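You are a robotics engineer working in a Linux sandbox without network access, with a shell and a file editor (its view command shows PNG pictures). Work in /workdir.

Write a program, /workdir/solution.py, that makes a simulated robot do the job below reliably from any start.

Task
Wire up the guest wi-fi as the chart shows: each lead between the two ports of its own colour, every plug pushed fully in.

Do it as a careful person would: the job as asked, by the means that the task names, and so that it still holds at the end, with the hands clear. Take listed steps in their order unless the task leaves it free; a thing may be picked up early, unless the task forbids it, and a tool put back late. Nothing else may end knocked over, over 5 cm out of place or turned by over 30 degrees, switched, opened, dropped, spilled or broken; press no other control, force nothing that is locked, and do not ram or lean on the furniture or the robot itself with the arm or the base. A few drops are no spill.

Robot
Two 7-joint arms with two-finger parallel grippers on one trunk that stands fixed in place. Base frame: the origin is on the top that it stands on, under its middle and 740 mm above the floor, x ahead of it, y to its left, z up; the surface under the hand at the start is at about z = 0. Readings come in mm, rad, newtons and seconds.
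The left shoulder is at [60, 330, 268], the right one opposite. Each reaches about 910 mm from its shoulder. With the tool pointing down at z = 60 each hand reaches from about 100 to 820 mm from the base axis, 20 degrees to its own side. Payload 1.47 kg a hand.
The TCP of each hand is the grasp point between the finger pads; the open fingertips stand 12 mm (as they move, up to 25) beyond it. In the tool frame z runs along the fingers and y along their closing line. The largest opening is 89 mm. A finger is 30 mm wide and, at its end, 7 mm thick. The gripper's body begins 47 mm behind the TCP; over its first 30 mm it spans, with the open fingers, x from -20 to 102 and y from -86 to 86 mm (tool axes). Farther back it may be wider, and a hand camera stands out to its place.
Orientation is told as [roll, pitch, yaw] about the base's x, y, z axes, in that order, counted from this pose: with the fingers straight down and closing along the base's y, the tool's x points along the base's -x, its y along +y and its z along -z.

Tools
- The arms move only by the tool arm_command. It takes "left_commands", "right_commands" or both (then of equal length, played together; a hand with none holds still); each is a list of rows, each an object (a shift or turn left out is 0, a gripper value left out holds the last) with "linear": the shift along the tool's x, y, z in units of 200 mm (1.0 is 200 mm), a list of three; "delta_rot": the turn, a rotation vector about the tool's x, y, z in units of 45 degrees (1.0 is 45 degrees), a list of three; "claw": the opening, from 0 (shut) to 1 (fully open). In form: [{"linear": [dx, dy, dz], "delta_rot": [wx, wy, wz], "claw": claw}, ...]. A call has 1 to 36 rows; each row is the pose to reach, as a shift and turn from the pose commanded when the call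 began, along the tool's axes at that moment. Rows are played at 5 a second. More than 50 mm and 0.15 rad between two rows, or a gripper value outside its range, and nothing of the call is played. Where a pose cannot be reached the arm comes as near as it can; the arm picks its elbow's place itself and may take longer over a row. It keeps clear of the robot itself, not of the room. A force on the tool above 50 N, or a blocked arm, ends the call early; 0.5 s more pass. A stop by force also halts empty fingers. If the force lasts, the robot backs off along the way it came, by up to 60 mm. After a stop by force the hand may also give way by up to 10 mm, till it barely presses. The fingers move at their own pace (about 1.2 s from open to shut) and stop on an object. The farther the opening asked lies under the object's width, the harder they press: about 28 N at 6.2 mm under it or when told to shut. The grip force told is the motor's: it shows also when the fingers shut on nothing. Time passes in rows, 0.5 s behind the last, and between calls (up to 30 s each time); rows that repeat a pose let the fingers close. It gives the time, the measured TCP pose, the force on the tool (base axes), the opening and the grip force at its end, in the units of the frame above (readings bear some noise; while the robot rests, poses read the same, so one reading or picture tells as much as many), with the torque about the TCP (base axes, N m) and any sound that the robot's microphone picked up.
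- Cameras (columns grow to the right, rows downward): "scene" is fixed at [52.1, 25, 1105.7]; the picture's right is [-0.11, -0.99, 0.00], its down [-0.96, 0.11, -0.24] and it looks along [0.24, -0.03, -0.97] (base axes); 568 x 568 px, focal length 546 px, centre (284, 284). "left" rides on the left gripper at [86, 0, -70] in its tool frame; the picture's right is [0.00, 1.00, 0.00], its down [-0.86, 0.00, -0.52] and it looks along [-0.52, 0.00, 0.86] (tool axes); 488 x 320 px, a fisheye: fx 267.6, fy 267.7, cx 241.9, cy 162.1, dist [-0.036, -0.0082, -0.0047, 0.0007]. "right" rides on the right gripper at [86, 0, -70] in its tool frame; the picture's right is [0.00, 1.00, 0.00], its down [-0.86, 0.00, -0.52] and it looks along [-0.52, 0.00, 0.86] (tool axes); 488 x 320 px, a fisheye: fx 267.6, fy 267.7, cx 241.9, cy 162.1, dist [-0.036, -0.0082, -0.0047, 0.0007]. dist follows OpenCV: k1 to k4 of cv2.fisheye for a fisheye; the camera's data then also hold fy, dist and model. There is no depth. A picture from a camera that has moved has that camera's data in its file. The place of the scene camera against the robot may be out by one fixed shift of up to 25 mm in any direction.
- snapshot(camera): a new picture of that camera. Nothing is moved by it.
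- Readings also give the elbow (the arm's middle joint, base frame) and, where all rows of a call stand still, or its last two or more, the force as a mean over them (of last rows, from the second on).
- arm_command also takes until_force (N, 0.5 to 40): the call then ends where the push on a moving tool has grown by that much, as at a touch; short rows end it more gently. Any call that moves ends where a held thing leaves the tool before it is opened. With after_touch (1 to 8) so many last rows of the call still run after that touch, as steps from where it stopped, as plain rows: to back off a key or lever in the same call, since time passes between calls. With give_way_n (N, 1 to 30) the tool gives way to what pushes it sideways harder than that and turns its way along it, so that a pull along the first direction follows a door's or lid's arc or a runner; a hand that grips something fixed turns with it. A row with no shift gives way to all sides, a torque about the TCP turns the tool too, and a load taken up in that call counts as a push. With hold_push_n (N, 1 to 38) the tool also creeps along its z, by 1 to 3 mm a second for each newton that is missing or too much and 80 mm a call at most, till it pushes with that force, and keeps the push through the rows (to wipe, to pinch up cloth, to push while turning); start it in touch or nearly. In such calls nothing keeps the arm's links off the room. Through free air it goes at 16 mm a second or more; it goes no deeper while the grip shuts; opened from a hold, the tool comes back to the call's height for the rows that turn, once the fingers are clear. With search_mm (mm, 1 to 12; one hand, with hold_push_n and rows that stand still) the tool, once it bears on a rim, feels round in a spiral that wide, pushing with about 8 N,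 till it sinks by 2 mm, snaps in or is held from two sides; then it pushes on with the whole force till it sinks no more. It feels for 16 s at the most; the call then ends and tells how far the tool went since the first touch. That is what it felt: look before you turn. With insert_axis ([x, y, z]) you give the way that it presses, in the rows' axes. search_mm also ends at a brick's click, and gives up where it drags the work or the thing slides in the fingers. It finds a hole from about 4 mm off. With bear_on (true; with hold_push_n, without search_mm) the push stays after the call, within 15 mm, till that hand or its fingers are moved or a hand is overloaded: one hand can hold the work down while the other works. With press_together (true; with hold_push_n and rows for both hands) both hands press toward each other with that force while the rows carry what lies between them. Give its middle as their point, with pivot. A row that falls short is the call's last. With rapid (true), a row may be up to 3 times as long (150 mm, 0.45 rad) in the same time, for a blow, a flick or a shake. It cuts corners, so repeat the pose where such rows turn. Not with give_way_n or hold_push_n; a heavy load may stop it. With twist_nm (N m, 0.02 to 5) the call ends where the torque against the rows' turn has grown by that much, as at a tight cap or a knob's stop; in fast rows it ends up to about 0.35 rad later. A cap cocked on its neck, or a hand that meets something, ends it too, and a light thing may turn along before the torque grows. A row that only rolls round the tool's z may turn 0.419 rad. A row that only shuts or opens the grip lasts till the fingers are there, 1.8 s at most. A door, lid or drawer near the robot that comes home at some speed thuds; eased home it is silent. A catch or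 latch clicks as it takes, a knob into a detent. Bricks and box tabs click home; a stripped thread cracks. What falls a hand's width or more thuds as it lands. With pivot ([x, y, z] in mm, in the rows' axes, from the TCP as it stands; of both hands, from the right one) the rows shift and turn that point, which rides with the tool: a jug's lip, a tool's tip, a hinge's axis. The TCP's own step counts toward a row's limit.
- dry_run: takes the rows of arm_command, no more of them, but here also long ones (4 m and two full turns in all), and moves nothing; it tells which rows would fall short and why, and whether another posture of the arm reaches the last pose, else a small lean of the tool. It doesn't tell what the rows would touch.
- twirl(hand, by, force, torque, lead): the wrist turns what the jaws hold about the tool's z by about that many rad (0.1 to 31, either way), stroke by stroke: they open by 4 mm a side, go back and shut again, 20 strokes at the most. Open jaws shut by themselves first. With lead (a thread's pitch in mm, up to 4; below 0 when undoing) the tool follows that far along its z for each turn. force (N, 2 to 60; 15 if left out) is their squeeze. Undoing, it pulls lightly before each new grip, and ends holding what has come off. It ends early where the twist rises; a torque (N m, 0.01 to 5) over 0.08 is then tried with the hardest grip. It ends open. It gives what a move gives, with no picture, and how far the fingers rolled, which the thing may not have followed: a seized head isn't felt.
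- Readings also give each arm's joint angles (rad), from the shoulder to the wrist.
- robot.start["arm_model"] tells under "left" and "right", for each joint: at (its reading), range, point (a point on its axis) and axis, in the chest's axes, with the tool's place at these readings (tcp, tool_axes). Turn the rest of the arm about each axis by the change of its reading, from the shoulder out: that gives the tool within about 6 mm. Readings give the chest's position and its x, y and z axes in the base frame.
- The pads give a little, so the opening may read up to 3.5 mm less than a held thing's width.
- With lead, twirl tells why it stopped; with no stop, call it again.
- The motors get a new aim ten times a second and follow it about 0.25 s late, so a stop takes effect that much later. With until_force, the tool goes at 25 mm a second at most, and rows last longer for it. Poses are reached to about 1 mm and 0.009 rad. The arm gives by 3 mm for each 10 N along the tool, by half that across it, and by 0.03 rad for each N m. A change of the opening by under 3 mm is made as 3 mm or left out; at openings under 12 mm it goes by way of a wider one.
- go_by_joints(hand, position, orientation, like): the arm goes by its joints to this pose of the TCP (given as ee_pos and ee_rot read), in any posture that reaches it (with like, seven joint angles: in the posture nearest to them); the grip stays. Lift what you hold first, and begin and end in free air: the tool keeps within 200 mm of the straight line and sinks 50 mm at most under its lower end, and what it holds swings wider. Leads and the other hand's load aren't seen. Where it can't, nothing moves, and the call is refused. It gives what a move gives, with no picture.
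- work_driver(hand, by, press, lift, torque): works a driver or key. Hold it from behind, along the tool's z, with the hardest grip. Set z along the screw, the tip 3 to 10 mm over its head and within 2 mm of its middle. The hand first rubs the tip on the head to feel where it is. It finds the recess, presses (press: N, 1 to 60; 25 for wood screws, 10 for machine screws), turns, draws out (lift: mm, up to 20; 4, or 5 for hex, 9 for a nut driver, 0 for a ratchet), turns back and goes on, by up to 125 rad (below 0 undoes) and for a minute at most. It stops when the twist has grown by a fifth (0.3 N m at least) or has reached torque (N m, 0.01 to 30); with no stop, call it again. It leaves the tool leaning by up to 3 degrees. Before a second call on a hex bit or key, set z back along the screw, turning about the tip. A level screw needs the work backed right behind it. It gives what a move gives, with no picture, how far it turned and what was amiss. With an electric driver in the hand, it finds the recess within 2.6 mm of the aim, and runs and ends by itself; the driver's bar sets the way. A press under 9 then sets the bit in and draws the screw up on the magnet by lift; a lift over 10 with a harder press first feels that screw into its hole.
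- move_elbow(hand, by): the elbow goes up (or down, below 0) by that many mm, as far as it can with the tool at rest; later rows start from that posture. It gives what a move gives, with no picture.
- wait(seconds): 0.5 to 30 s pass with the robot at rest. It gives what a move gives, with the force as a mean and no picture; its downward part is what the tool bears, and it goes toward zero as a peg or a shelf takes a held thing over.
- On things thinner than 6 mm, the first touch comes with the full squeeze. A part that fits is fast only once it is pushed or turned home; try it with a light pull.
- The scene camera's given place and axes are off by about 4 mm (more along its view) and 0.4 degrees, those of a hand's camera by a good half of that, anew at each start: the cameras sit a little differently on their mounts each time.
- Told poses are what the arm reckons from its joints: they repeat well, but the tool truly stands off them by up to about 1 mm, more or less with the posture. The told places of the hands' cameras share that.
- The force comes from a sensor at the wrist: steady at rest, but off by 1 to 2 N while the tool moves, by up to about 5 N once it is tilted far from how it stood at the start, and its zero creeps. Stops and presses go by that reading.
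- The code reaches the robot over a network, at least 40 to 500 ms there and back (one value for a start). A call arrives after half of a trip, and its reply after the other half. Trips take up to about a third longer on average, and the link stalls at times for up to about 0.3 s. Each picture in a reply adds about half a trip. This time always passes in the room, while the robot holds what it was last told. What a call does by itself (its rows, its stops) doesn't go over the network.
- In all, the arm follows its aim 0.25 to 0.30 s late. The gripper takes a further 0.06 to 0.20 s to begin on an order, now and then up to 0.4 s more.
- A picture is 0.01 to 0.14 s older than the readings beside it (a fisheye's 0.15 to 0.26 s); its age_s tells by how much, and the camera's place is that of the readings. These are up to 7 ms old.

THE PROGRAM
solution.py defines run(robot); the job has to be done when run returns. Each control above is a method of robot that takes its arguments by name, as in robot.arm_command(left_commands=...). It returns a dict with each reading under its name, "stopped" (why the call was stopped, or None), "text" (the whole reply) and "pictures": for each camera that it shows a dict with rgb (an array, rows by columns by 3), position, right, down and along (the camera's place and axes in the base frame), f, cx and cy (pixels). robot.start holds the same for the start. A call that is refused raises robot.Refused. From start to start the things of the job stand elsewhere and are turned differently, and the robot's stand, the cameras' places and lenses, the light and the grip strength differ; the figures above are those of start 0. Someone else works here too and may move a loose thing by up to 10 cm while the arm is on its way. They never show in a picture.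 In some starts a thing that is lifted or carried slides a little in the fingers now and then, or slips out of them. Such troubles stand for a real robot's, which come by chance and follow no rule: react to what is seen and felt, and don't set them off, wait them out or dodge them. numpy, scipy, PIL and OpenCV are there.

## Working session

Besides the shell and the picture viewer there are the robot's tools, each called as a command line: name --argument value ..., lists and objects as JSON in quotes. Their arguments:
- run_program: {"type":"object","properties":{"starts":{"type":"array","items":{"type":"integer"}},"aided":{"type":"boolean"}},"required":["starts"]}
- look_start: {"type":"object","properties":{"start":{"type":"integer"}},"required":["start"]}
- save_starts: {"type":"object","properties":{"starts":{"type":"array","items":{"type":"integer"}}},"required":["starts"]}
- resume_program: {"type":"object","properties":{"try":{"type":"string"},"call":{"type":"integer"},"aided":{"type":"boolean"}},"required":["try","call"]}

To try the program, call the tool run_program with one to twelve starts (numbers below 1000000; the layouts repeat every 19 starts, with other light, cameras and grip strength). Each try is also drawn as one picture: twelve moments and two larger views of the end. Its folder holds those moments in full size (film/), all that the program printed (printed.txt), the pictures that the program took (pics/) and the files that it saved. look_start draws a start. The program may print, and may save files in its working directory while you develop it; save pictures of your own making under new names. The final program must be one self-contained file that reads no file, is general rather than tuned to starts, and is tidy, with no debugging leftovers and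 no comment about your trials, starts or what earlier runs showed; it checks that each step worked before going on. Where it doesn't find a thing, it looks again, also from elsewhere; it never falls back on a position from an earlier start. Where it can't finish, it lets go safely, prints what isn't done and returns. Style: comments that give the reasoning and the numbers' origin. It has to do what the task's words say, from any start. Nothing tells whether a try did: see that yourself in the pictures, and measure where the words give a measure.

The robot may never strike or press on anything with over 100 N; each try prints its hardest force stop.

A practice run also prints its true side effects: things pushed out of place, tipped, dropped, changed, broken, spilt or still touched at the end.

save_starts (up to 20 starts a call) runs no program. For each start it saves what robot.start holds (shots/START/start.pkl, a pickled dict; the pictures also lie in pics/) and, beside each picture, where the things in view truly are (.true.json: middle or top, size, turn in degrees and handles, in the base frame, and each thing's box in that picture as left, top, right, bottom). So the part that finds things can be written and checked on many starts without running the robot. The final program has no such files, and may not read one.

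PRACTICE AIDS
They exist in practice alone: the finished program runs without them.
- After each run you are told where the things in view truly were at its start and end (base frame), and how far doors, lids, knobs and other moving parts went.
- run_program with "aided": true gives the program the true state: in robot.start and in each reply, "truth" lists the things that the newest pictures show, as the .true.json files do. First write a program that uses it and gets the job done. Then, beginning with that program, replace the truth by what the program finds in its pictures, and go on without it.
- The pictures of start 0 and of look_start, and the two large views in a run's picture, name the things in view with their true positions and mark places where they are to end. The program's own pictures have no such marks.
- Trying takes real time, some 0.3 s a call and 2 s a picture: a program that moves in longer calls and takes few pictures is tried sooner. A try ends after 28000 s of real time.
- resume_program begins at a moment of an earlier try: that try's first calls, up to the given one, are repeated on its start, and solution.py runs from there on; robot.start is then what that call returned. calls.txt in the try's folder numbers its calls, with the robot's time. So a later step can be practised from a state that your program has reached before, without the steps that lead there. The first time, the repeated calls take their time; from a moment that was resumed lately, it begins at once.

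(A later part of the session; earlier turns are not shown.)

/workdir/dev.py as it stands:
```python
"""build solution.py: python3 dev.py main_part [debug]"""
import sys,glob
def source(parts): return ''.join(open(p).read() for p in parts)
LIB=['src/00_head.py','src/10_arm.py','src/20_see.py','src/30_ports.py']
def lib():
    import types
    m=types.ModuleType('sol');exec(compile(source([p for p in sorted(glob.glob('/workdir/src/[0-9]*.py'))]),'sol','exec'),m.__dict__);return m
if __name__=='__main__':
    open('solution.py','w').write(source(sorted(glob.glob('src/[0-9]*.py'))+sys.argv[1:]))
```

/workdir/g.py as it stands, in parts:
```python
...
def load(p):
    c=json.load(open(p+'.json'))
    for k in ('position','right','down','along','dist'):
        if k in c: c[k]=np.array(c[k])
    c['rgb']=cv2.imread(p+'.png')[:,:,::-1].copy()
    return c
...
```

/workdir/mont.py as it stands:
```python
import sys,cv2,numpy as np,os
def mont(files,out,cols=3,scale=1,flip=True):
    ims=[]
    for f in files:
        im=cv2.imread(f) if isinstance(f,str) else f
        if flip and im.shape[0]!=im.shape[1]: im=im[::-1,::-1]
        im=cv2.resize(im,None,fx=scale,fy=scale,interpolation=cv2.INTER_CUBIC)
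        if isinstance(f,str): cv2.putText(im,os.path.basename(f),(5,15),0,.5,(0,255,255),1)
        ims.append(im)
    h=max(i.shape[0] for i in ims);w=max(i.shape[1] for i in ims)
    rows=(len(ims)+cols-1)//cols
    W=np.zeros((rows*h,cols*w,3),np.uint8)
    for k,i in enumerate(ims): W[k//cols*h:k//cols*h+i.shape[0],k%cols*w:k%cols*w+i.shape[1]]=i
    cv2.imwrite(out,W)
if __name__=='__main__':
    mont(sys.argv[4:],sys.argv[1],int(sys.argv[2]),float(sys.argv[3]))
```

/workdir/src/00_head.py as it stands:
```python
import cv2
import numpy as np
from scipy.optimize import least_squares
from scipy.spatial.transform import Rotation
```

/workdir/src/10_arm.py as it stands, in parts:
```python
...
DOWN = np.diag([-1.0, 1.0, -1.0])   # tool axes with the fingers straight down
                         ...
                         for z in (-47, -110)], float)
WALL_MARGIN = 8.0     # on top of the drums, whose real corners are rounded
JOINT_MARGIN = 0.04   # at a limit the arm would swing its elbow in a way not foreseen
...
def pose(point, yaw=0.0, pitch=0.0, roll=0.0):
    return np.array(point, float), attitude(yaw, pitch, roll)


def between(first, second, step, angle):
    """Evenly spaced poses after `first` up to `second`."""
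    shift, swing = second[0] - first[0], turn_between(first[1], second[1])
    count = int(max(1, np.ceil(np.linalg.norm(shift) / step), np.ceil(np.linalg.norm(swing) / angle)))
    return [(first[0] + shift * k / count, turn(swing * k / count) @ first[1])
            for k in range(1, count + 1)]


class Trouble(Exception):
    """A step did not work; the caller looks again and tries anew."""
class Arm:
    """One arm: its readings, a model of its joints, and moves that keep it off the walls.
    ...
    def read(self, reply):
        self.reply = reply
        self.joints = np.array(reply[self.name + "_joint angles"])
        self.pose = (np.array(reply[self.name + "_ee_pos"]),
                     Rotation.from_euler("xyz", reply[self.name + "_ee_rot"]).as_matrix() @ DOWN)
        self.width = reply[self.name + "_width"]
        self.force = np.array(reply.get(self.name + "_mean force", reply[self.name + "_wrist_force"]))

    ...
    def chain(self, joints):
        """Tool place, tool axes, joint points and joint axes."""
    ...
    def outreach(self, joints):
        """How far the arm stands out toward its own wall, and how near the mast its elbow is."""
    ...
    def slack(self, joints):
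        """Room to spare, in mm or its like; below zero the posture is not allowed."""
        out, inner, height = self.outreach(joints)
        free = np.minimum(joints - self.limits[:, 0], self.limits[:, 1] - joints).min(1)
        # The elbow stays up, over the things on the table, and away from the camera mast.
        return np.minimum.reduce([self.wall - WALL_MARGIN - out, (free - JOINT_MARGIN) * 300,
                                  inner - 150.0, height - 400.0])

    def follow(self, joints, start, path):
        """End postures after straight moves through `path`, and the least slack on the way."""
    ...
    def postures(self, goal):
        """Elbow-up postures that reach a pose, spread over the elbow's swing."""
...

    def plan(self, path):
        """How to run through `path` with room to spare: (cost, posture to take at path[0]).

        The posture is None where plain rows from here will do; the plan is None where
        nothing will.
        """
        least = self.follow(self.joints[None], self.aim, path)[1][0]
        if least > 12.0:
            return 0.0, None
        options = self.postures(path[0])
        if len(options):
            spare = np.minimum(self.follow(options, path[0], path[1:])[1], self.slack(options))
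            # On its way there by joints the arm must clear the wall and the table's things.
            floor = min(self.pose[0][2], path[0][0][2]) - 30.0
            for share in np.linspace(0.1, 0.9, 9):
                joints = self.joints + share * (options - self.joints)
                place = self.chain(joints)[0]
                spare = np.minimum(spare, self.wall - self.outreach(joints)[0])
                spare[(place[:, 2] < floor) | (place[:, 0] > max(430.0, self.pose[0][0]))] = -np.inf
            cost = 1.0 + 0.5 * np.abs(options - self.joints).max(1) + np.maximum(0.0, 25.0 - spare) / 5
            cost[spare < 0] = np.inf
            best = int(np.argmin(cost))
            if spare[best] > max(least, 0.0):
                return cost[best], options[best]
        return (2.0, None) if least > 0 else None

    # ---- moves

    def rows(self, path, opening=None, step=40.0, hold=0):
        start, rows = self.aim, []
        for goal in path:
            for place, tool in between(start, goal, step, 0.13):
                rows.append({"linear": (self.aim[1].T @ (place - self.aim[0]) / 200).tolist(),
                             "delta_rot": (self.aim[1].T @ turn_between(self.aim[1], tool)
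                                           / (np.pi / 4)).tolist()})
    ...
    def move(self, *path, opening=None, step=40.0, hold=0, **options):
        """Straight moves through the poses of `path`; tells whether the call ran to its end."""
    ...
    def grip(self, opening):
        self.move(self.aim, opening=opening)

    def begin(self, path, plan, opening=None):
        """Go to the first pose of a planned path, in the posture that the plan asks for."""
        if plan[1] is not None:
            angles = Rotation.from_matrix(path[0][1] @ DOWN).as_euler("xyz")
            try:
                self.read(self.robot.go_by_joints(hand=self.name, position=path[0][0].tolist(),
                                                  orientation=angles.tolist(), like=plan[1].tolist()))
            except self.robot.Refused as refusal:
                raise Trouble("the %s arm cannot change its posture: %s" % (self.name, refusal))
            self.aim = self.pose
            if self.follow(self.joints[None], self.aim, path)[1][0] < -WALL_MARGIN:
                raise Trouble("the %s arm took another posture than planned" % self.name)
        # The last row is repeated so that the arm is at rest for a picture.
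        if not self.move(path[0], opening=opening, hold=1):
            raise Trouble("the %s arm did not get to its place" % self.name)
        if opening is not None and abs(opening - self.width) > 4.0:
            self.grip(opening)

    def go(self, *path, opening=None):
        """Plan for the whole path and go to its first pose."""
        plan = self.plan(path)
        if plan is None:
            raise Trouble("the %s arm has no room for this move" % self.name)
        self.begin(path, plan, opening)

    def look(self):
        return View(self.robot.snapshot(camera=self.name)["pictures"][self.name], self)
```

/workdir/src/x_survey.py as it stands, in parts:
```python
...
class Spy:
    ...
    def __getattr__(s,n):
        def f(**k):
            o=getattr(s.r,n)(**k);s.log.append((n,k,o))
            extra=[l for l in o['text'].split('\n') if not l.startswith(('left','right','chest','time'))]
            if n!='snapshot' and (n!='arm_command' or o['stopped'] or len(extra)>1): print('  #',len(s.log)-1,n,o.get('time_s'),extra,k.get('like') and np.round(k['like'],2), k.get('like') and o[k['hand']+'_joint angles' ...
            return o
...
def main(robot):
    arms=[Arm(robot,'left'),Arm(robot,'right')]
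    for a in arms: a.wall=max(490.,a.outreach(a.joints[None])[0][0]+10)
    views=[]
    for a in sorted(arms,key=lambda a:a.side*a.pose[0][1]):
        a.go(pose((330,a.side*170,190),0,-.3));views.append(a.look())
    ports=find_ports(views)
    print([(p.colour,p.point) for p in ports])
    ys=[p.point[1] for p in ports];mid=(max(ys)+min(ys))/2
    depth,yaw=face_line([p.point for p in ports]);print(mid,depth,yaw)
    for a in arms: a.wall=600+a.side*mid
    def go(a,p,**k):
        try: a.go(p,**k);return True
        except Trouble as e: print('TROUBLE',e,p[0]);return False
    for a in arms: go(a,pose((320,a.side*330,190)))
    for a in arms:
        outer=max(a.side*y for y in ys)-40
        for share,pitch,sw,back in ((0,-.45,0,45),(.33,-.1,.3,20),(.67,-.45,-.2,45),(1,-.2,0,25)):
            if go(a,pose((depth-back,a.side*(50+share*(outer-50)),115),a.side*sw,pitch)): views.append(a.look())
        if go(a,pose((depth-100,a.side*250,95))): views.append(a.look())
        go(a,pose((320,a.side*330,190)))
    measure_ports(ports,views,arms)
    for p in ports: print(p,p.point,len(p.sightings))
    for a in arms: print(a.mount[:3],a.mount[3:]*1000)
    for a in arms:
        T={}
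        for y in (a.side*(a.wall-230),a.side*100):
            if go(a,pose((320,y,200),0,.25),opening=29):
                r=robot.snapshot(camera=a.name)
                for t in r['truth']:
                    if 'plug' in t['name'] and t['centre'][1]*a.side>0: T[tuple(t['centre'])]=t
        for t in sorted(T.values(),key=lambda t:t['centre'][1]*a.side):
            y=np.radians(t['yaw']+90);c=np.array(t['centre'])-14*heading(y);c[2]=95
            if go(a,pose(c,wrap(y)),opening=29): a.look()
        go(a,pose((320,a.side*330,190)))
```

run_program --starts '[1,9,11]' --aided true

```text
start 1: the program ran to its end; ended at 111 s after 74 calls; force stops 0; side effects: none; picture: runs/007_start1/film.png
truly, at the start (base frame, mm): green lead middle [222.0, 155.0, 3.0]; green plug middle [315.0, 222.0, 7.0], turned -85.0 degrees; green plug middle [325.0, 103.0, 7.0], turned -85.0 degrees; yellow lead middle [198.0, 104.0, 4.0]; yellow plug middle [308.0, 140.0, 7.0], turned -103.0 degrees; yellow plug middle [280.0, 24.0, 7.0], turned -104.0 degrees; blue lead middle [249.0, -138.0, 3.0]; blue plug middle [300.0, -23.0, 7.0], turned -58.0 degrees; blue plug middle [374.0, -142.0, 7.0], turned -58.0 degrees; red lead middle [158.0, -185.0, 3.0]; red plug middle [272.0, -113.0, 6.0], turned -94.0 degrees; red plug middle [260.0, -273.0, 6.0], turned -94.0 degrees; white lead middle [154.0, -495.0, 3.0]; white plug middle [242.0, -414.0, 5.0], turned -80.0 degrees; white plug middle [265.0, -542.0, 5.0], turned -80.0 degrees
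truly, at the end (base frame, mm): green lead middle [222.0, 155.0, 3.0]; green plug middle [315.0, 222.0, 7.0], turned -85.0 degrees; green plug middle [325.0, 103.0, 7.0], turned -85.0 degrees; yellow lead middle [198.0, 104.0, 4.0]; yellow plug middle [308.0, 140.0, 7.0], turned -103.0 degrees; yellow plug middle [280.0, 24.0, 7.0], turned -104.0 degrees; blue lead middle [249.0, -138.0, 3.0]; blue plug middle [300.0, -23.0, 7.0], turned -58.0 degrees; blue plug middle [374.0, -142.0, 7.0], turned -58.0 degrees; red lead middle [158.0, -185.0, 3.0]; red plug middle [272.0, -113.0, 6.0], turned -94.0 degrees; red plug middle [260.0, -273.0, 6.0], turned -94.0 degrees; white lead middle [154.0, -495.0, 3.0]; white plug middle [242.0, -414.0, 5.0], turned -80.0 degrees; white plug middle [265.0, -542.0, 5.0], turned -80.0 degrees
-293.49,   50.  ])), ('white', array([ 416.38, -474.99,   50.  ]))]
-97.74064865401465 414.0786116130229 0.004838099800487146
  # 7 go_by_joints 18.9 [] [-0.69 -0.89  0.61  2.74  0.49  1.23  2.69] [-0.689, -0.894, 0.614, 2.742, 0.494, 1.23, 2.69]
  # 9 go_by_joints 21.4 [] [ 0.38 -0.78 -0.35  2.76 -0.27  1.14 -2.9 ] [0.394, -0.782, -0.361, 2.761, -0.276, 1.143, -2.894]
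  # 11 go_by_joints 28.1 [] [ 1.11 -0.12 -0.31  2.61 -0.87  0.47 -1.59] [1.051, -0.117, -0.251, 2.615, -0.857, 0.461, -1.6]
  # 16 go_by_joints 32.6 [] [ 0.35 -0.43  0.08  3.   -0.45  0.15 -2.47] [0.365, -0.429, 0.059, 2.993, -0.503, 0.154, -2.436]
  # 19 go_by_joints 34.9 [] [ 0.31 -0.37 -0.03  2.83 -0.14  0.49 -2.74] [0.312, -0.367, -0.03, 2.827, -0.138, 0.49, -2.74]
  # 24 go_by_joints 44.3 [] [-0.69 -0.89  0.61  2.74  0.49  1.23  2.69] [-0.696, -0.895, 0.618, 2.74, 0.497, 1.237, 2.686]
  # 30 go_by_joints 52.0 [] [ 0.63 -0.8  -0.95  3.04 -1.19  0.46 -2.56] [0.62, -0.794, -0.935, 3.042, -1.171, 0.443, -2.574]
green network port at y = 180 [417.11 179.59  47.82] 4
green network port at y = 279 [415.51 278.87  49.18] 3
yellow network port at y = -0 [415.8   -0.05  48.58] 5
yellow network port at y = 100 [416.11  99.63  48.43] 5
blue network port at y = -235 [ 415.63 -234.7    48.22] 4
blue network port at y = -75 [415.71 -75.02  48.46] 4
red barrel port at y = -145 [ 415.65 -144.92   48.25] 4
red barrel port at y = -394 [ 415.99 -394.31   47.86] 2
white usb-c port at y = -295 [ 415.57 -294.56   48.22] 3
white usb-a port at y = -474 [ 415.98 -474.41   47.74] 2
[-0.89  1.1   3.23] [ 1.08  1.46 -4.62]
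[-0.79 -1.93 -0.25] [-2.24  3.18  1.76]
  # 40 go_by_joints 68.0 [] [ 1.   -0.24 -0.35  2.34  0.08  1.23 -2.51] [0.942, -0.234, -0.291, 2.339, 0.089, 1.223, -2.513]
  # 47 go_by_joints 73.8 [] [ 0.62 -0.35  0.06  2.82  0.03  0.67 -2.72] [0.634, -0.346, 0.04, 2.817, 0.023, 0.674, -2.712]
  # 50 go_by_joints 76.1 [] [ 0.32 -0.5   0.12  2.93  0.09  0.71 -2.69] [0.347, -0.501, 0.089, 2.929, 0.07, 0.714, -2.683]
  # 53 go_by_joints 84.0 [] [-0.69 -0.89  0.61  2.74  0.49  1.23  2.69] [-0.7, -0.897, 0.621, 2.742, 0.499, 1.236, 2.688]
  # 65 go_by_joints 97.2 [] [ 0.82 -1.06 -0.7   3.1  -0.69  1.09 -2.29] [0.796, -1.061, -0.689, 3.105, -0.675, 1.084, -2.306]
  # 68 go_by_joints 105.0 [] [ 0.04 -1.11 -0.71  3.11 -0.7   1.14  2.98] [-0.021, -1.079, -0.649, 3.122, -0.639, 1.093, 2.929]
  # 73 go_by_joints 110.3 [] [-0.38 -0.78  0.35  2.76  0.27  1.14  2.9 ] [-0.394, -0.78, 0.36, 2.761, 0.278, 1.143, 2.887]

start 9: the program crashed; ended at 0 s after 0 calls; force stops 0; side effects: none; picture: runs/007_start9/film.png
truly, at the start (base frame, mm): green lead middle [221.0, 401.0, 3.0]; green plug middle [325.0, 451.0, 7.0], turned -95.0 degrees; green plug middle [314.0, 332.0, 7.0], turned -95.0 degrees; yellow lead middle [147.0, 58.0, 4.0]; yellow plug middle [222.0, 145.0, 7.0], turned -72.0 degrees; yellow plug middle [260.0, 30.0, 7.0], turned -73.0 degrees; blue lead middle [206.0, 58.0, 3.0]; blue plug middle [321.0, 110.0, 7.0], turned -100.0 degrees; blue plug middle [296.0, -28.0, 7.0], turned -99.0 degrees; red lead middle [236.0, -224.0, 4.0]; red plug middle [305.0, -123.0, 6.0], turned -65.0 degrees; red plug middle [373.0, -268.0, 6.0], turned -65.0 degrees; white lead middle [220.0, -202.0, 3.0]; white plug middle [340.0, -194.0, 5.0], turned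 -119.0 degrees; white plug middle [277.0, -308.0, 5.0], turned -119.0 degrees
truly, at the end (base frame, mm): green lead middle [221.0, 401.0, 3.0]; green plug middle [325.0, 451.0, 7.0], turned -95.0 degrees; green plug middle [314.0, 332.0, 7.0], turned -95.0 degrees; yellow lead middle [147.0, 58.0, 4.0]; yellow plug middle [222.0, 145.0, 7.0], turned -72.0 degrees; yellow plug middle [260.0, 30.0, 7.0], turned -73.0 degrees; blue lead middle [206.0, 58.0, 3.0]; blue plug middle [321.0, 110.0, 7.0], turned -100.0 degrees; blue plug middle [296.0, -28.0, 7.0], turned -99.0 degrees; red lead middle [236.0, -224.0, 4.0]; red plug middle [305.0, -123.0, 6.0], turned -65.0 degrees; red plug middle [373.0, -268.0, 6.0], turned -65.0 degrees; white lead middle [220.0, -202.0, 3.0]; white plug middle [340.0, -194.0, 5.0], turned -119.0 degrees; white plug middle [277.0, -308.0, 5.0], turned -119.0 degrees
Traceback (most recent call last):
  File "solution.py", line 493, in run
    try: main(robot)
         ~~~~^^^^^^^
  File "solution.py", line 500, in main
    a.go(pose((330,a.side*170,190),0,-.3));views.append(a.look())
    ~~~~^^^^^^^^^^^^^^^^^^^^^^^^^^^^^^^^^^
  File "solution.py", line 249, in go
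    raise Trouble("the %s arm has no room for this move" % self.name)
<run_path>.Trouble: the right arm has no room for this move

start 11: the program ran to its end; ended at 129 s after 72 calls; force stops 0; side effects: none; picture: runs/007_start11/film.png
truly, at the start (base frame, mm): green lead middle [188.0, 465.0, 3.0]; green plug middle [282.0, 531.0, 7.0], turned -86.0 degrees; green plug middle [290.0, 411.0, 7.0], turned -86.0 degrees; yellow lead middle [278.0, 207.0, 3.0]; yellow plug middle [373.0, 272.0, 7.0], turned -87.0 degrees; yellow plug middle [379.0, 152.0, 7.0], turned -87.0 degrees; blue lead middle [255.0, 48.0, 3.0]; blue plug middle [315.0, 92.0, 7.0], turned -71.0 degrees; blue plug middle [361.0, -40.0, 7.0], turned -71.0 degrees; red lead middle [117.0, 37.0, 3.0]; red plug middle [235.0, 102.0, 6.0], turned -98.0 degrees; red plug middle [214.0, -57.0, 6.0], turned -98.0 degrees; white lead middle [135.0, -154.0, 3.0]; white plug middle [238.0, -93.0, 5.0], turned -92.0 degrees; white plug middle [234.0, -222.0, 5.0], turned -92.0 degrees
truly, at the end (base frame, mm): green lead middle [188.0, 465.0, 3.0]; green plug middle [282.0, 531.0, 7.0], turned -86.0 degrees; green plug middle [290.0, 411.0, 7.0], turned -86.0 degrees; yellow lead middle [278.0, 207.0, 3.0]; yellow plug middle [373.0, 272.0, 7.0], turned -87.0 degrees; yellow plug middle [379.0, 152.0, 7.0], turned -87.0 degrees; blue lead middle [255.0, 48.0, 3.0]; blue plug middle [315.0, 92.0, 7.0], turned -71.0 degrees; blue plug middle [361.0, -40.0, 7.0], turned -71.0 degrees; red lead middle [117.0, 37.0, 3.0]; red plug middle [235.0, 102.0, 6.0], turned -98.0 degrees; red plug middle [214.0, -57.0, 6.0], turned -98.0 degrees; white lead middle [135.0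, -154.0, 3.0]; white plug middle [238.0, -93.0, 5.0], turned -92.0 degrees; white plug middle [234.0, -222.0, 5.0], turned -92.0 degrees
  ])), ('white', array([412.34, -96.04,  50.  ])), ('white', array([ 413.65, -277.53,   50.  ]))]
98.95924006762164 411.6424733720319 0.007194958340179281
  # 7 go_by_joints 15.4 [] [ 0.38 -0.78 -0.35  2.76 -0.27  1.14 -2.9 ] [0.393, -0.787, -0.361, 2.763, -0.274, 1.141, -2.896]
  # 9 go_by_joints 23.9 [] [-0.69 -0.89  0.61  2.74  0.49  1.23  2.69] [-0.688, -0.894, 0.611, 2.744, 0.49, 1.232, 2.691]
  # 15 go_by_joints 33.9 [] [ 0.62 -0.82 -0.95  3.05 -1.19  0.47 -2.57] [0.609, -0.81, -0.932, 3.049, -1.175, 0.457, -2.578]
  # 23 go_by_joints 49.3 [] [ 1.1  -0.12 -0.3   2.62 -0.87  0.47 -1.58] [1.012, -0.12, -0.208, 2.621, -0.864, 0.457, -1.587]
  # 28 go_by_joints 55.3 [] [ 0.36 -0.44  0.09  3.   -0.45  0.16 -2.47] [0.375, -0.438, 0.061, 2.997, -0.494, 0.164, -2.435]
  # 31 go_by_joints 58.5 [] [ 0.31 -0.37 -0.02  2.83 -0.14  0.49 -2.73] [0.321, -0.37, -0.035, 2.829, -0.138, 0.496, -2.737]
  # 34 go_by_joints 61.6 [] [ 0.17 -0.5   0.16  2.93  0.12  0.72 -2.92] [0.208, -0.506, 0.122, 2.932, 0.084, 0.712, -2.89]
  # 37 go_by_joints 70.7 [] [-0.69 -0.89  0.61  2.74  0.49  1.23  2.69] [-0.695, -0.892, 0.616, 2.74, 0.494, 1.236, 2.691]
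green network port at y = 378 [413.31 378.07  49.45] 3
green network port at y = 477 [412.64 477.03  50.07] 2
yellow network port at y = 198 [413.38 198.21  49.42] 3
yellow network port at y = 298 [413.57 298.34  49.29] 3
blue network port at y = -36 [413.55 -35.66  49.54] 5
blue network port at y = 124 [413.98 123.58  48.87] 4
red barrel port at y = -195 [ 414.58 -194.64   49.32] 4
red barrel port at y = 54 [413.82  53.9   49.01] 4
white usb-c port at y = -95 [414.   -95.14  49.37] 5
white usb-a port at y = -274 [ 414.73 -274.12   49.34] 3
[-0.21  1.42  3.38] [-1.96  1.85  2.11]
[1.71 0.37 5.62] [ 0.14  2.26 -2.56]
  # 53 go_by_joints 97.3 [] [-1.49 -0.52  0.8   2.83  0.54  0.77  2.05] [-1.463, -0.515, 0.773, 2.827, 0.513, 0.77, 2.068]
  # 56 go_by_joints 101.1 [] [-0.69 -0.89  0.61  2.74  0.49  1.23  2.69] [-0.686, -0.888, 0.609, 2.74, 0.487, 1.232, 2.7]
  # 60 go_by_joints 111.5 [] [ 0.96 -0.23 -0.31  2.34  0.09  1.23 -2.52] [0.925, -0.225, -0.276, 2.33, 0.096, 1.232, -2.524]
  # 67 go_by_joints 119.3 [] [ 0.75 -0.4   0.24  2.85  0.15  0.69 -2.25] [0.768, -0.4, 0.222, 2.85, 0.133, 0.689, -2.238]
TROUBLE the right arm cannot change its posture: it found no way there; nothing moved [ 220.01 -221.51   95.  ]
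  # 70 go_by_joints 128.0 [] [-0.69 -0.89  0.61  2.74  0.49  1.23  2.69] [-0.688, -0.894, 0.609, 2.744, 0.492, 1.232, 2.69]
```

```bash
cd /workdir; cat > t_a2.py <<'E'
import dev,pickle,numpy as np,types
S=dev.lib()
np.set_printoptions(precision=2,suppress=True,linewidth=150)
for s in range(19):
    st=pickle.load(open(f'shots/{s}/start.pkl','rb'));r=types.SimpleNamespace(start=st)
    for h in('left','right'):
        a=S.Arm(r,h);o=a.outreach(a.joints[None]);a.wall=max(490,o[0][0]+10)
        p=S.pose((330,a.side*170,190),0,-.3)
        pl=a.plan([p])
        print(s,h,a.pose[0],a.joints,np.ravel(o),a.follow(a.joints[None],a.aim,[p])[1],pl and pl[0])
print(a.limits)
E
python3 t_a2.py
```

```text
0 left [347.6 180.5 354.2] [ 1.09 -0.59 -0.43  2.15 -0.24  1.53 -2.41] [558.33 449.   538.1 ] [-26.72] 3.984668770590221
0 right [ 371.1 -124.8  386. ] [ 1.02 -0.36 -0.34  1.93 -0.12  1.56 -2.44] [499.41 388.43 559.37] [-68.44] 6.227195146459364
1 left [317.7  44.1 393.1] [ 0.7  -0.29  0.11  1.87  0.03  1.57 -2.33] [455.66 348.32 563.51] [-44.38] 1.9992422767175488
1 right [ 484.7 -421.4  322. ] [-1.05 -0.22  0.75  1.93  0.15  1.37  2.8 ] [512.   275.34 562.42] [-16.36] 3.682030768633561
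2 left [373.8 381.5 311. ] [-0.87 -0.66  0.52  2.3   0.31  1.45  2.66] [467.61 193.3  527.57] [-9.29] 3.6789133163885532
2 right [496.7 -65.4 352.6] [ 0.13  0.13  0.45  1.54 -0.06  1.48 -2.56] [440.37 295.94 552.49] [18.51] 0.0
3 left [462.4  -7.  359.7] [ 0.45  0.18  0.28  1.45 -0.05  1.52 -2.41] [445.53 272.13 547.04] [-16.41] 1.6864797991953273
3 right [ 445.9 -360.   290.7] [-1.01 -0.46  0.78  2.16  0.33  1.33  2.77] [447.01 218.96 547.05] [-10.43] 3.7378706398842843
4 left [436.9 153.7 294.1] [ 1.46 -0.36 -0.88  2.07 -0.28  1.32 -2.46] [517.27 404.91 554.42] [-91.39] None
4 right [ 349.9 -175.8  361.2] [ 1.1  -0.56 -0.43  2.12 -0.23  1.55 -2.41] [552.96 443.6  541.17] [-31.45] 4.151810457503311
5 left [370.4 128.7 382.9] [ 1.05 -0.38 -0.36  1.94 -0.13  1.55 -2.44] [504.57 393.85 558.29] [-66.53] 6.046587941194256
5 right [ 411.6 -213.3  307.4] [ 1.38 -0.6  -0.81  2.16 -0.43  1.44 -2.42] [579.09 470.27 530.17] [-34.18] 4.491340938183922
6 left [351.6 171.4 341.7] [ 1.07 -0.56 -0.42  2.17 -0.22  1.49 -2.41] [551.16 441.15 541.72] [-29.4] 4.129562685953415
6 right [ 364.8 -142.4  334.6] [ 1.06 -0.45 -0.4   2.13 -0.17  1.43 -2.42] [524.32 413.58 552.68] [-49.19] 4.923382841794634
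7 left [378.5 100.7 331.1] [ 0.86 -0.3  -0.2   2.04 -0.06  1.4  -2.46] [476.67 364.58 563.22] [-68.56] 6.103680178694502
7 right [ 337.8 -197.8  356.7] [ 1.09 -0.65 -0.43  2.18 -0.26  1.57 -2.4 ] [572.96 464.16 529.63] [-18.51] 3.564096017456641
8 left [341.  362.6 337.6] [-0.65 -0.73  0.35  2.3   0.23  1.54  2.75] [449.39 212.35 519.55] [-33.47] 3.7278638538620195
8 right [462.1  23.7 322.7] [ 0.59  0.2   0.15  1.52 -0.03  1.42 -2.4 ] [443.7  262.24 544.79] [-34.58] 1.6482440098961626
9 left [346.8 182.5 358.3] [ 0.92 -0.55 -0.31  2.15 -0.16  1.53 -2.49] [540.51 428.21 543.61] [-24.69] 3.8569021346176657
9 right [ 433.  -161.6  302.2] [ 1.45 -0.39 -0.87  2.06 -0.3   1.35 -2.45] [527.13 415.34 551.66] [-82.17] None
10 left [420.4 195.4 308.5] [ 1.48 -0.57 -0.87  2.12 -0.43  1.43 -2.38] [571.06 463.32 532.54] [-47.81] 5.1624951423011485
10 right [ 370.6 -126.1  356.6] [ 1.01 -0.38 -0.34  2.03 -0.13  1.48 -2.44] [504.83 393.63 558.14] [-62.41] 5.785604673846285
11 left [369.9 397.4 316.5] [-0.77 -0.62  0.41  2.29  0.23  1.44  2.68] [483.95 212.72 535.17] [-28.17] 3.6833713863810913
11 right [388.9 -47.2 308.2] [ 0.64 -0.15  0.07  1.98  0.01  1.32 -2.44] [442.86 323.1  565.7 ] [-39.78] 1.4216998530653
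12 left [350.5 174.6 379.1] [ 1.11 -0.55 -0.43  2.06 -0.22  1.59 -2.4 ] [550.05 441.07 542.47] [-35.98] 4.284858857327551
12 right [ 366.1 -138.9  373.9] [ 1.01 -0.41 -0.35  2.   -0.14  1.54 -2.44] [512.46 401.41 555.99] [-56.04] 5.32418225244974
13 left [462.5  16.1 285.5] [ 0.49  0.11  0.19  1.75 -0.02  1.29 -2.46] [445.26 282.29 553.64] [-24.31] 1.536600024435267
13 right [ 485.8 -432.4  316.4] [-1.04 -0.2   0.74  1.94  0.13  1.35  2.79] [520.94 280.86 563.  ] [-18.66] 3.6699533099824073
14 left [415.7 203.3 320.5] [ 1.48 -0.61 -0.85  2.1  -0.45  1.48 -2.38] [578.24 471.7  528.44] [-42.12] 4.822990635179031
14 right [ 372.7 -118.5  303.2] [ 0.99 -0.36 -0.33  2.17 -0.12  1.32 -2.44] [499.6  387.91 559.42] [-63.54] 5.9640867472757115
15 left [415.2 204.1 300.4] [ 1.36 -0.55 -0.81  2.16 -0.4   1.4  -2.44] [568.32 458.04 536.39] [-41.18] 4.694465000418433
15 right [ 373.7 -115.5  318.4] [ 0.95 -0.35 -0.29  2.12 -0.1   1.36 -2.45] [494.51 382.66 560.24] [-64.25] 6.020430808363679
16 left [341.1 192.3 344.4] [ 1.09 -0.64 -0.45  2.21 -0.26  1.52 -2.4 ] [571.77 462.85 530.97] [-18.21] 3.628915870582223
16 right [ 371.2 -124.5  319.3] [ 0.99 -0.38 -0.33  2.14 -0.13  1.37 -2.44] [504.33 392.67 558.54] [-59.54] 5.644837521815469
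17 left [463.2  -7.  330.6] [ 0.54  0.16  0.17  1.55 -0.03  1.43 -2.42] [444.73 271.31 548.69] [-29.37] 1.6361554603377682
17 right [ 352.7 -367.3  335.9] [-0.94 -0.77  0.53  2.27  0.36  1.57  2.6 ] [453.26 164.56 509.38] [-31.53] 3.6506064036164787
18 left [359.9 154.6 391.7] [ 1.05 -0.46 -0.38  1.97 -0.16  1.6  -2.44] [524.75 414.36 552.37] [-50.41] 4.865770863436821
18 right [ 348.7 -178.1  332.7] [ 1.07 -0.59 -0.43  2.22 -0.23  1.47 -2.41] [557.86 447.91 538.67] [-24.06] 3.935142469729833
[[-3.05  3.05]
 [-2.02  2.06]
 [-3.05  3.05]
 [-0.05  3.16]
 [-3.05  3.05]
 [-1.66  3.11]
 [-3.05  3.05]]
```

```bash
cd /workdir; ls runs/007_start1/pics | head -8; python3 mont.py view/a.png 4 .85 $(ls runs/007_start1/pics/*.png | tail -n +4 | head -28)
```

```text
000_left.json
000_left.png
000_right.json
000_right.png
000_scene.json
000_scene.png
003_left.json
003_left.png
```

View /workdir/view/a.png

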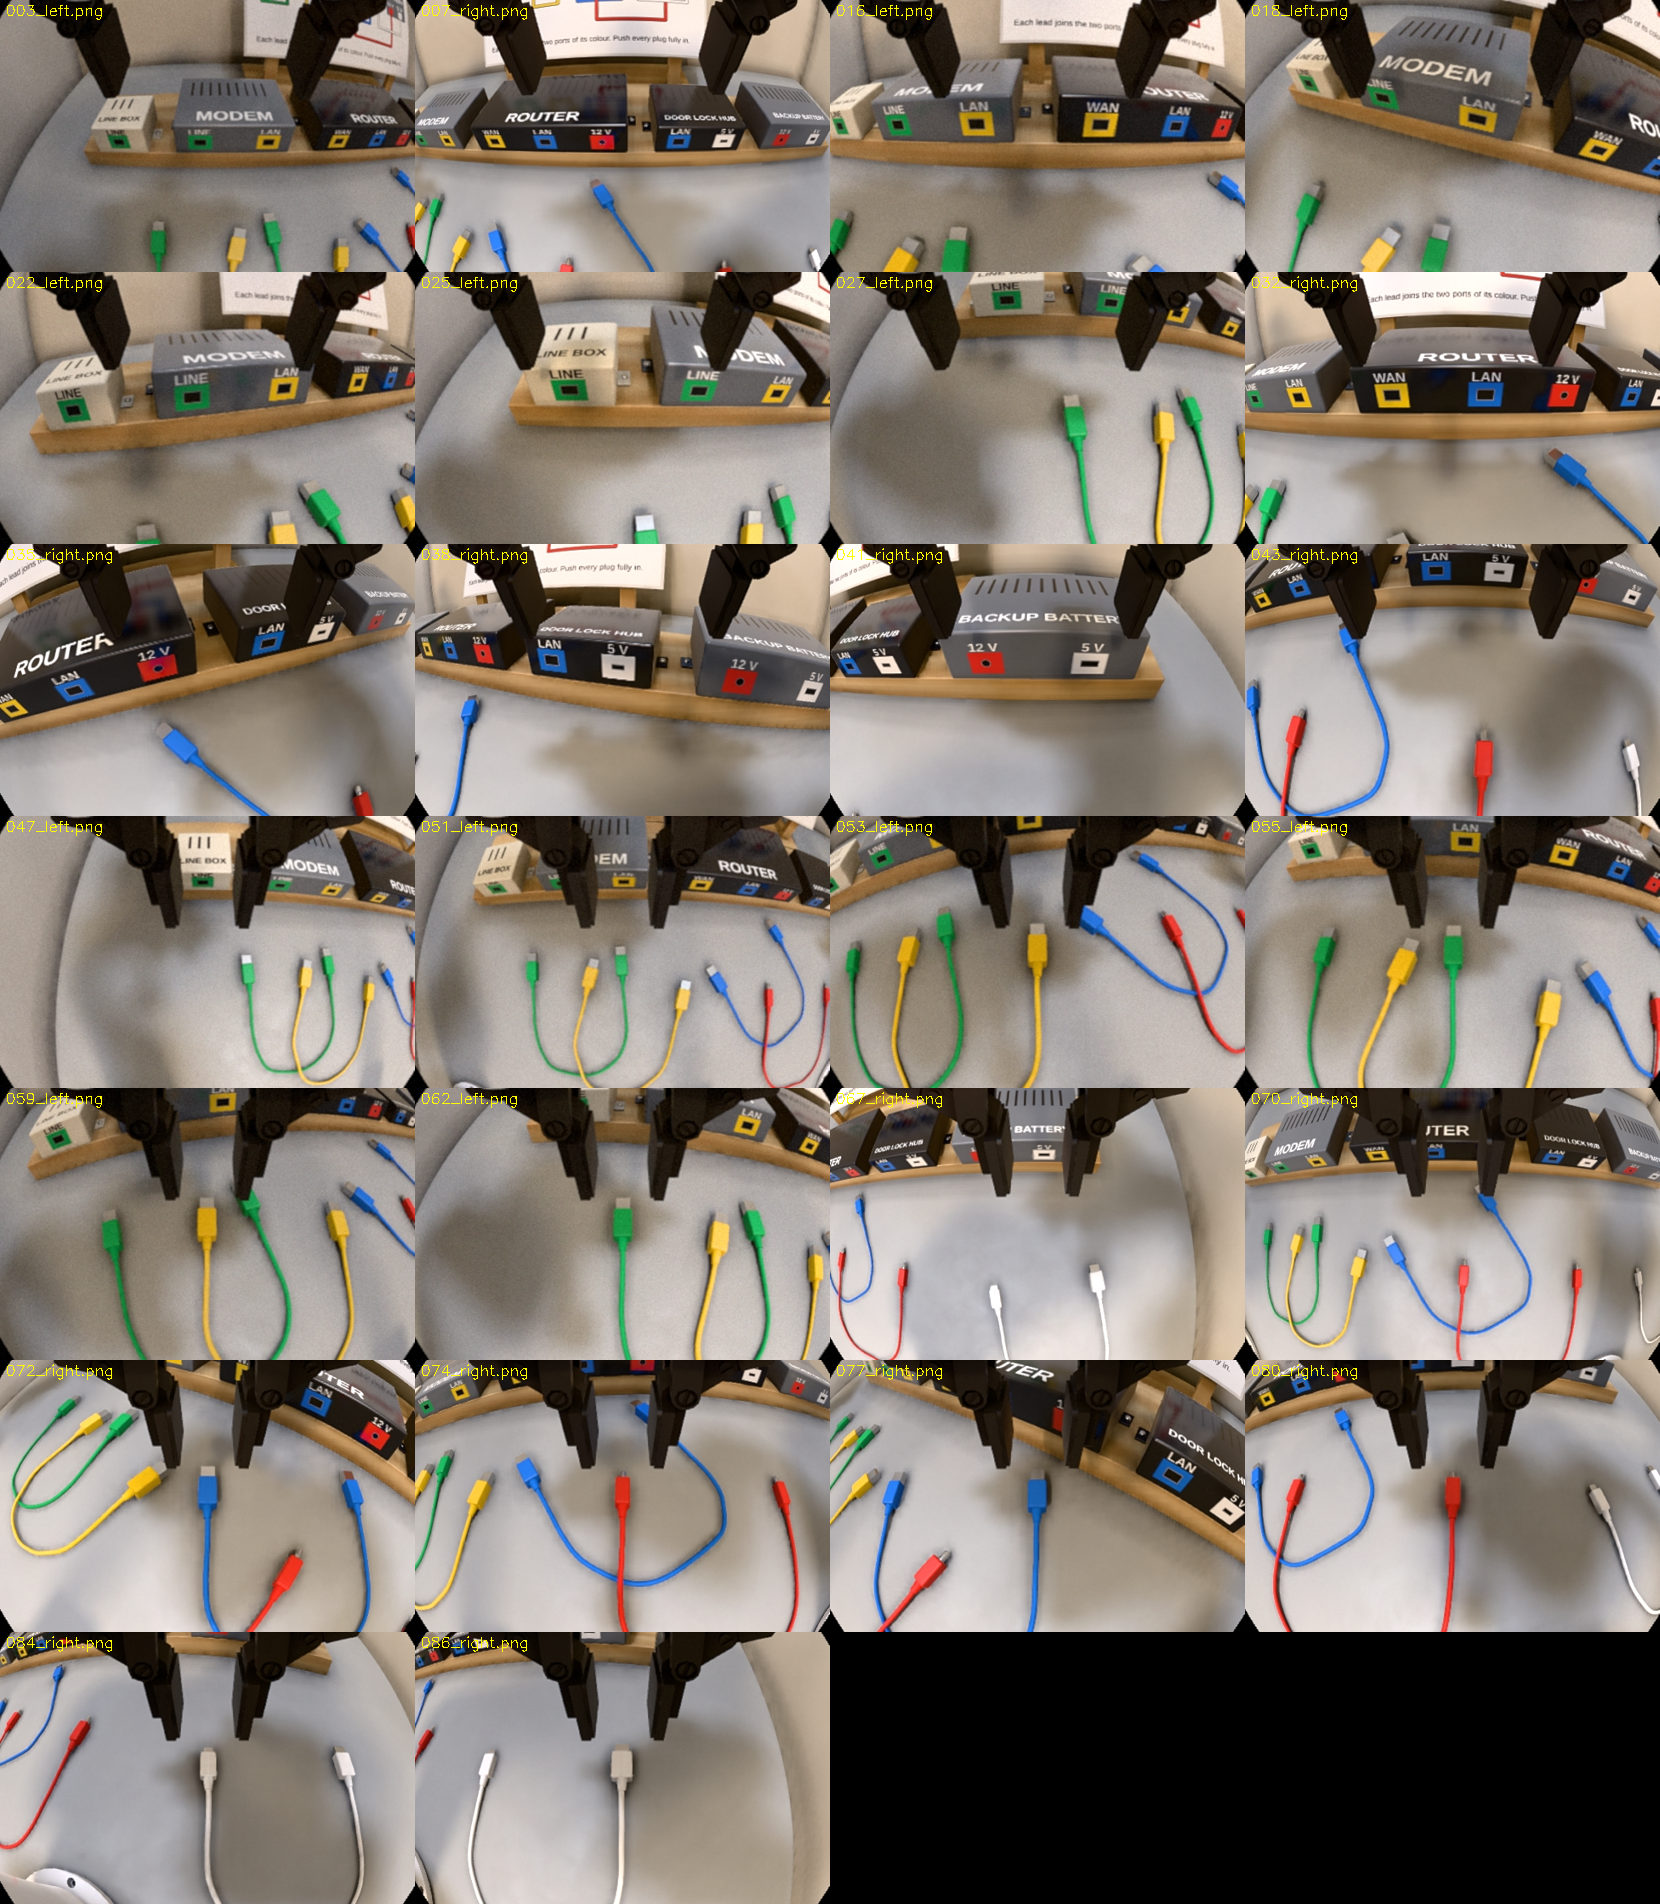

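```bash
cd /workdir; python3 - <<'E'
s=open('src/10_arm.py').read()
i=s.index("    def plan(self");j=s.index("    # ---- moves")
s=s[:i]+'''    def plan(self, path):
        """How to run through `path` with room to spare: (cost, posture to take above path[0]).

        The posture is None where plain rows from here will do; the plan is None where
        nothing will.
        """
        least = self.follow(self.joints[None], self.aim, path)[1][0]
        if least > 12.0:
            return 0.0, None
        options = self.postures(raised(path[0]))
        if len(options):
            spare = np.minimum(self.follow(options, raised(path[0]), path)[1], self.slack(options))
            # On its way there by joints the arm must clear the wall, the boxes and the chart.
            start = self.follow(self.joints[None], self.aim, [raised(self.aim)])[0]
            for share in np.linspace(0.1, 0.9, 9):
                joints = start + share * (options - start)
                place = self.chain(joints)[0]
                spare = np.minimum(spare, self.wall - self.outreach(joints)[0])
                spare[(place[:, 2] < HIGH - 40.0) | (place[:, 0] > 520.0)] = -np.inf
            cost = 1.0 + 0.5 * np.abs(options - start).max(1) + np.maximum(0.0, 25.0 - spare) / 5
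            cost[spare <= max(least, 0.0)] = np.inf
            best = int(np.argmin(cost))
            if cost[best] < (3.0 + (12.0 - least) / 2 if least > 0 else np.inf):
                return cost[best], options[best]
        return (3.0 + (12.0 - least) / 2, None) if least > 0 else None

'''+s[j:]
i=s.index("    def begin(self");j=s.index("    def look(self")
s=s[:i]+'''    def begin(self, path, plan, opening=None):
        """Go to the first pose of a planned path, in the posture that the plan asks for."""
        if plan[1] is not None:
            if self.aim[0][2] < HIGH - 5.0:
                self.move(raised(self.aim))
            place, tool = raised(path[0])
            angles = Rotation.from_matrix(tool @ DOWN).as_euler("xyz")
            try:
                self.read(self.robot.go_by_joints(hand=self.name, position=place.tolist(),
                                                  orientation=angles.tolist(), like=plan[1].tolist()))
            except self.robot.Refused as refusal:
                raise Trouble("the %s arm cannot change its posture: %s" % (self.name, refusal))
            self.aim = self.pose
            if self.follow(self.joints[None], self.aim, path)[1][0] < -WALL_MARGIN:
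                raise Trouble("the %s arm took another posture than planned" % self.name)
        # The last row is repeated so that the arm is at rest for a picture.
        if not self.move(path[0], opening=opening, hold=1):
            raise Trouble("the %s arm did not get to its place" % self.name)
        if opening is not None and abs(opening - self.width) > 4.0:
            self.grip(opening)

    def go(self, *choices, opening=None):
        """Go to one of several poses; earlier ones are better, and so are easier ones."""
        plans = []
        for rank, goal in enumerate(choices):
            plan = self.plan([goal])
            if plan is not None:
                plans.append((plan[0] + rank, goal, plan))
            if plans and min(cost for cost, _, _ in plans) <= rank + 1:
                break
        if not plans:
            raise Trouble("the %s arm has no room for this move" % self.name)
        _, goal, plan = min(plans, key=lambda entry: entry[0])
        self.begin([goal], plan, opening)

'''+s[j:]
s=s.replace('''def between(first''','''def raised(goal, height=HIGH):
    return np.array([*goal[0][:2], max(goal[0][2], height)]), goal[1]


def between(first''')
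s=s.replace('''WALL_MARGIN =''','''HIGH = 170.0          # TCP height for changes of posture, which may sag by 50 mm
WALL_MARGIN =''',1)
open('src/10_arm.py','w').write(s)
s=open('src/x_survey.py').read()
s=s.replace("a.go(pose((330,a.side*170,190),0,-.3));","a.go(*[pose((x,a.side*y,190),0,p) for x,y,p in ((340,170,-.3),(350,130,-.2),(330,170,-.1),(340,250,-.2),(380,100,-.2))]);")
s=s.replace("(320,a.side*330,190)","(330,a.side*290,190)")
s=s.replace("print('  #',len(s.log)-1,n,o.get('time_s'),extra,k.get('like') and np.round(k['like'],2), k.get('like') and o[k['hand']+'_joint angles'])","extra and print('  #',len(s.log)-1,n,o.get('time_s'),extra)")
s=s.replace("    print([(p.colour,p.point) for p in ports])\n","")
s=s.replace("    for p in ports: print(p,p.point,len(p.sightings))","    print(len(ports),np.mean([p.point for p in ports],0),np.std([p.point for p in ports],0),[len(p.sightings) for p in ports],[p.kind for p in ports[8:]])")
s=s.replace("(320,y,200),0,.25),opening=29","(340,y,200),0,.25),opening=89")
open('src/x_survey.py','w').write(s)
E
cat > t_a2.py <<'E'
import dev,pickle,numpy as np,types
S=dev.lib()
np.set_printoptions(precision=1,suppress=True,linewidth=150)
for s in range(19):
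    st=pickle.load(open(f'shots/{s}/start.pkl','rb'));r=types.SimpleNamespace(start=st)
    for h in('left','right'):
        a=S.Arm(r,h);o=a.outreach(a.joints[None]);a.wall=max(490,o[0][0]+10)
        print(s,h,np.array([(a.plan([S.pose((x,a.side*y,190),0,p)]) or [99])[0] for x,y,p in ((340,170,-.3),(350,130,-.2),(330,170,-.1),(340,250,-.2),(380,100,-.2))]),end=' ')
    print()
E
python3 t_a2.py; python3 dev.py src/x_survey.py
```

```text
0 left [3.8 2.9 3.4 4.3 2.1] 0 right [5.8 4.2 4.9 8.7 3.4] 
1 left [1.5 1.4 1.4 3.8 1.4] 1 right [3.7 3.6 3.7 0.  3.5] 
2 left [3.7 3.6 3.7 0.  3.5] 2 right [0. 0. 0. 0. 0.] 
3 left [1.7 0.  1.6 1.7 0. ] 3 right [3.7 3.7 3.8 0.  3.6] 
4 left [99.   5.   6.5 99.   3.9] 4 right [4.  3.  3.5 4.5 2.2] 
5 left [5.6 4.2 4.7 8.5 3.4] 5 right [4.3 3.4 3.9 5.1 2.6] 
6 left [3.9 3.  3.5 4.5 2.2] 6 right [4.7 3.7 4.2 5.5 2.9] 
7 left [5.6 3.9 4.7 8.3 3.1] 7 right [3.4 2.5 3.  4.  1.7] 
8 left [3.7 3.7 3.7 0.  3.6] 8 right [1.6 1.6 1.6 1.7 0. ] 
9 left [3.7 2.9 3.3 4.2 2.1] 9 right [99.   4.5  5.7 99.   3.6] 
10 left [4.9 3.8 4.4 6.2 3. ] 10 right [5.4 4.1 4.6 8.2 3.3] 
11 left [3.7 3.6 3.7 0.  3.5] 11 right [1.4 1.3 1.4 2.6 0. ] 
12 left [4.1 3.1 3.7 4.7 2.3] 12 right [4.9 3.8 4.3 5.8 3. ] 
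13 left [1.5 1.4 1.5 1.5 0. ] 13 right [3.7 3.6 3.7 0.  3.5] 
14 left [4.6 3.6 4.2 5.8 2.8] 14 right [5.6 4.2 4.8 8.4 3.4] 
15 left [4.5 3.5 4.  5.3 2.7] 15 right [5.6 4.2 4.8 8.4 3.5] 
16 left [3.5 2.6 3.  4.  1.8] 16 right [5.3 4.1 4.6 6.3 3.3] 
17 left [1.6 1.5 1.6 1.6 0. ] 17 right [3.6 3.6 3.7 1.3 3.5] 
18 left [4.7 3.7 4.2 5.4 2.9] 18 right [3.8 2.8 3.3 4.3 2. ] 
```

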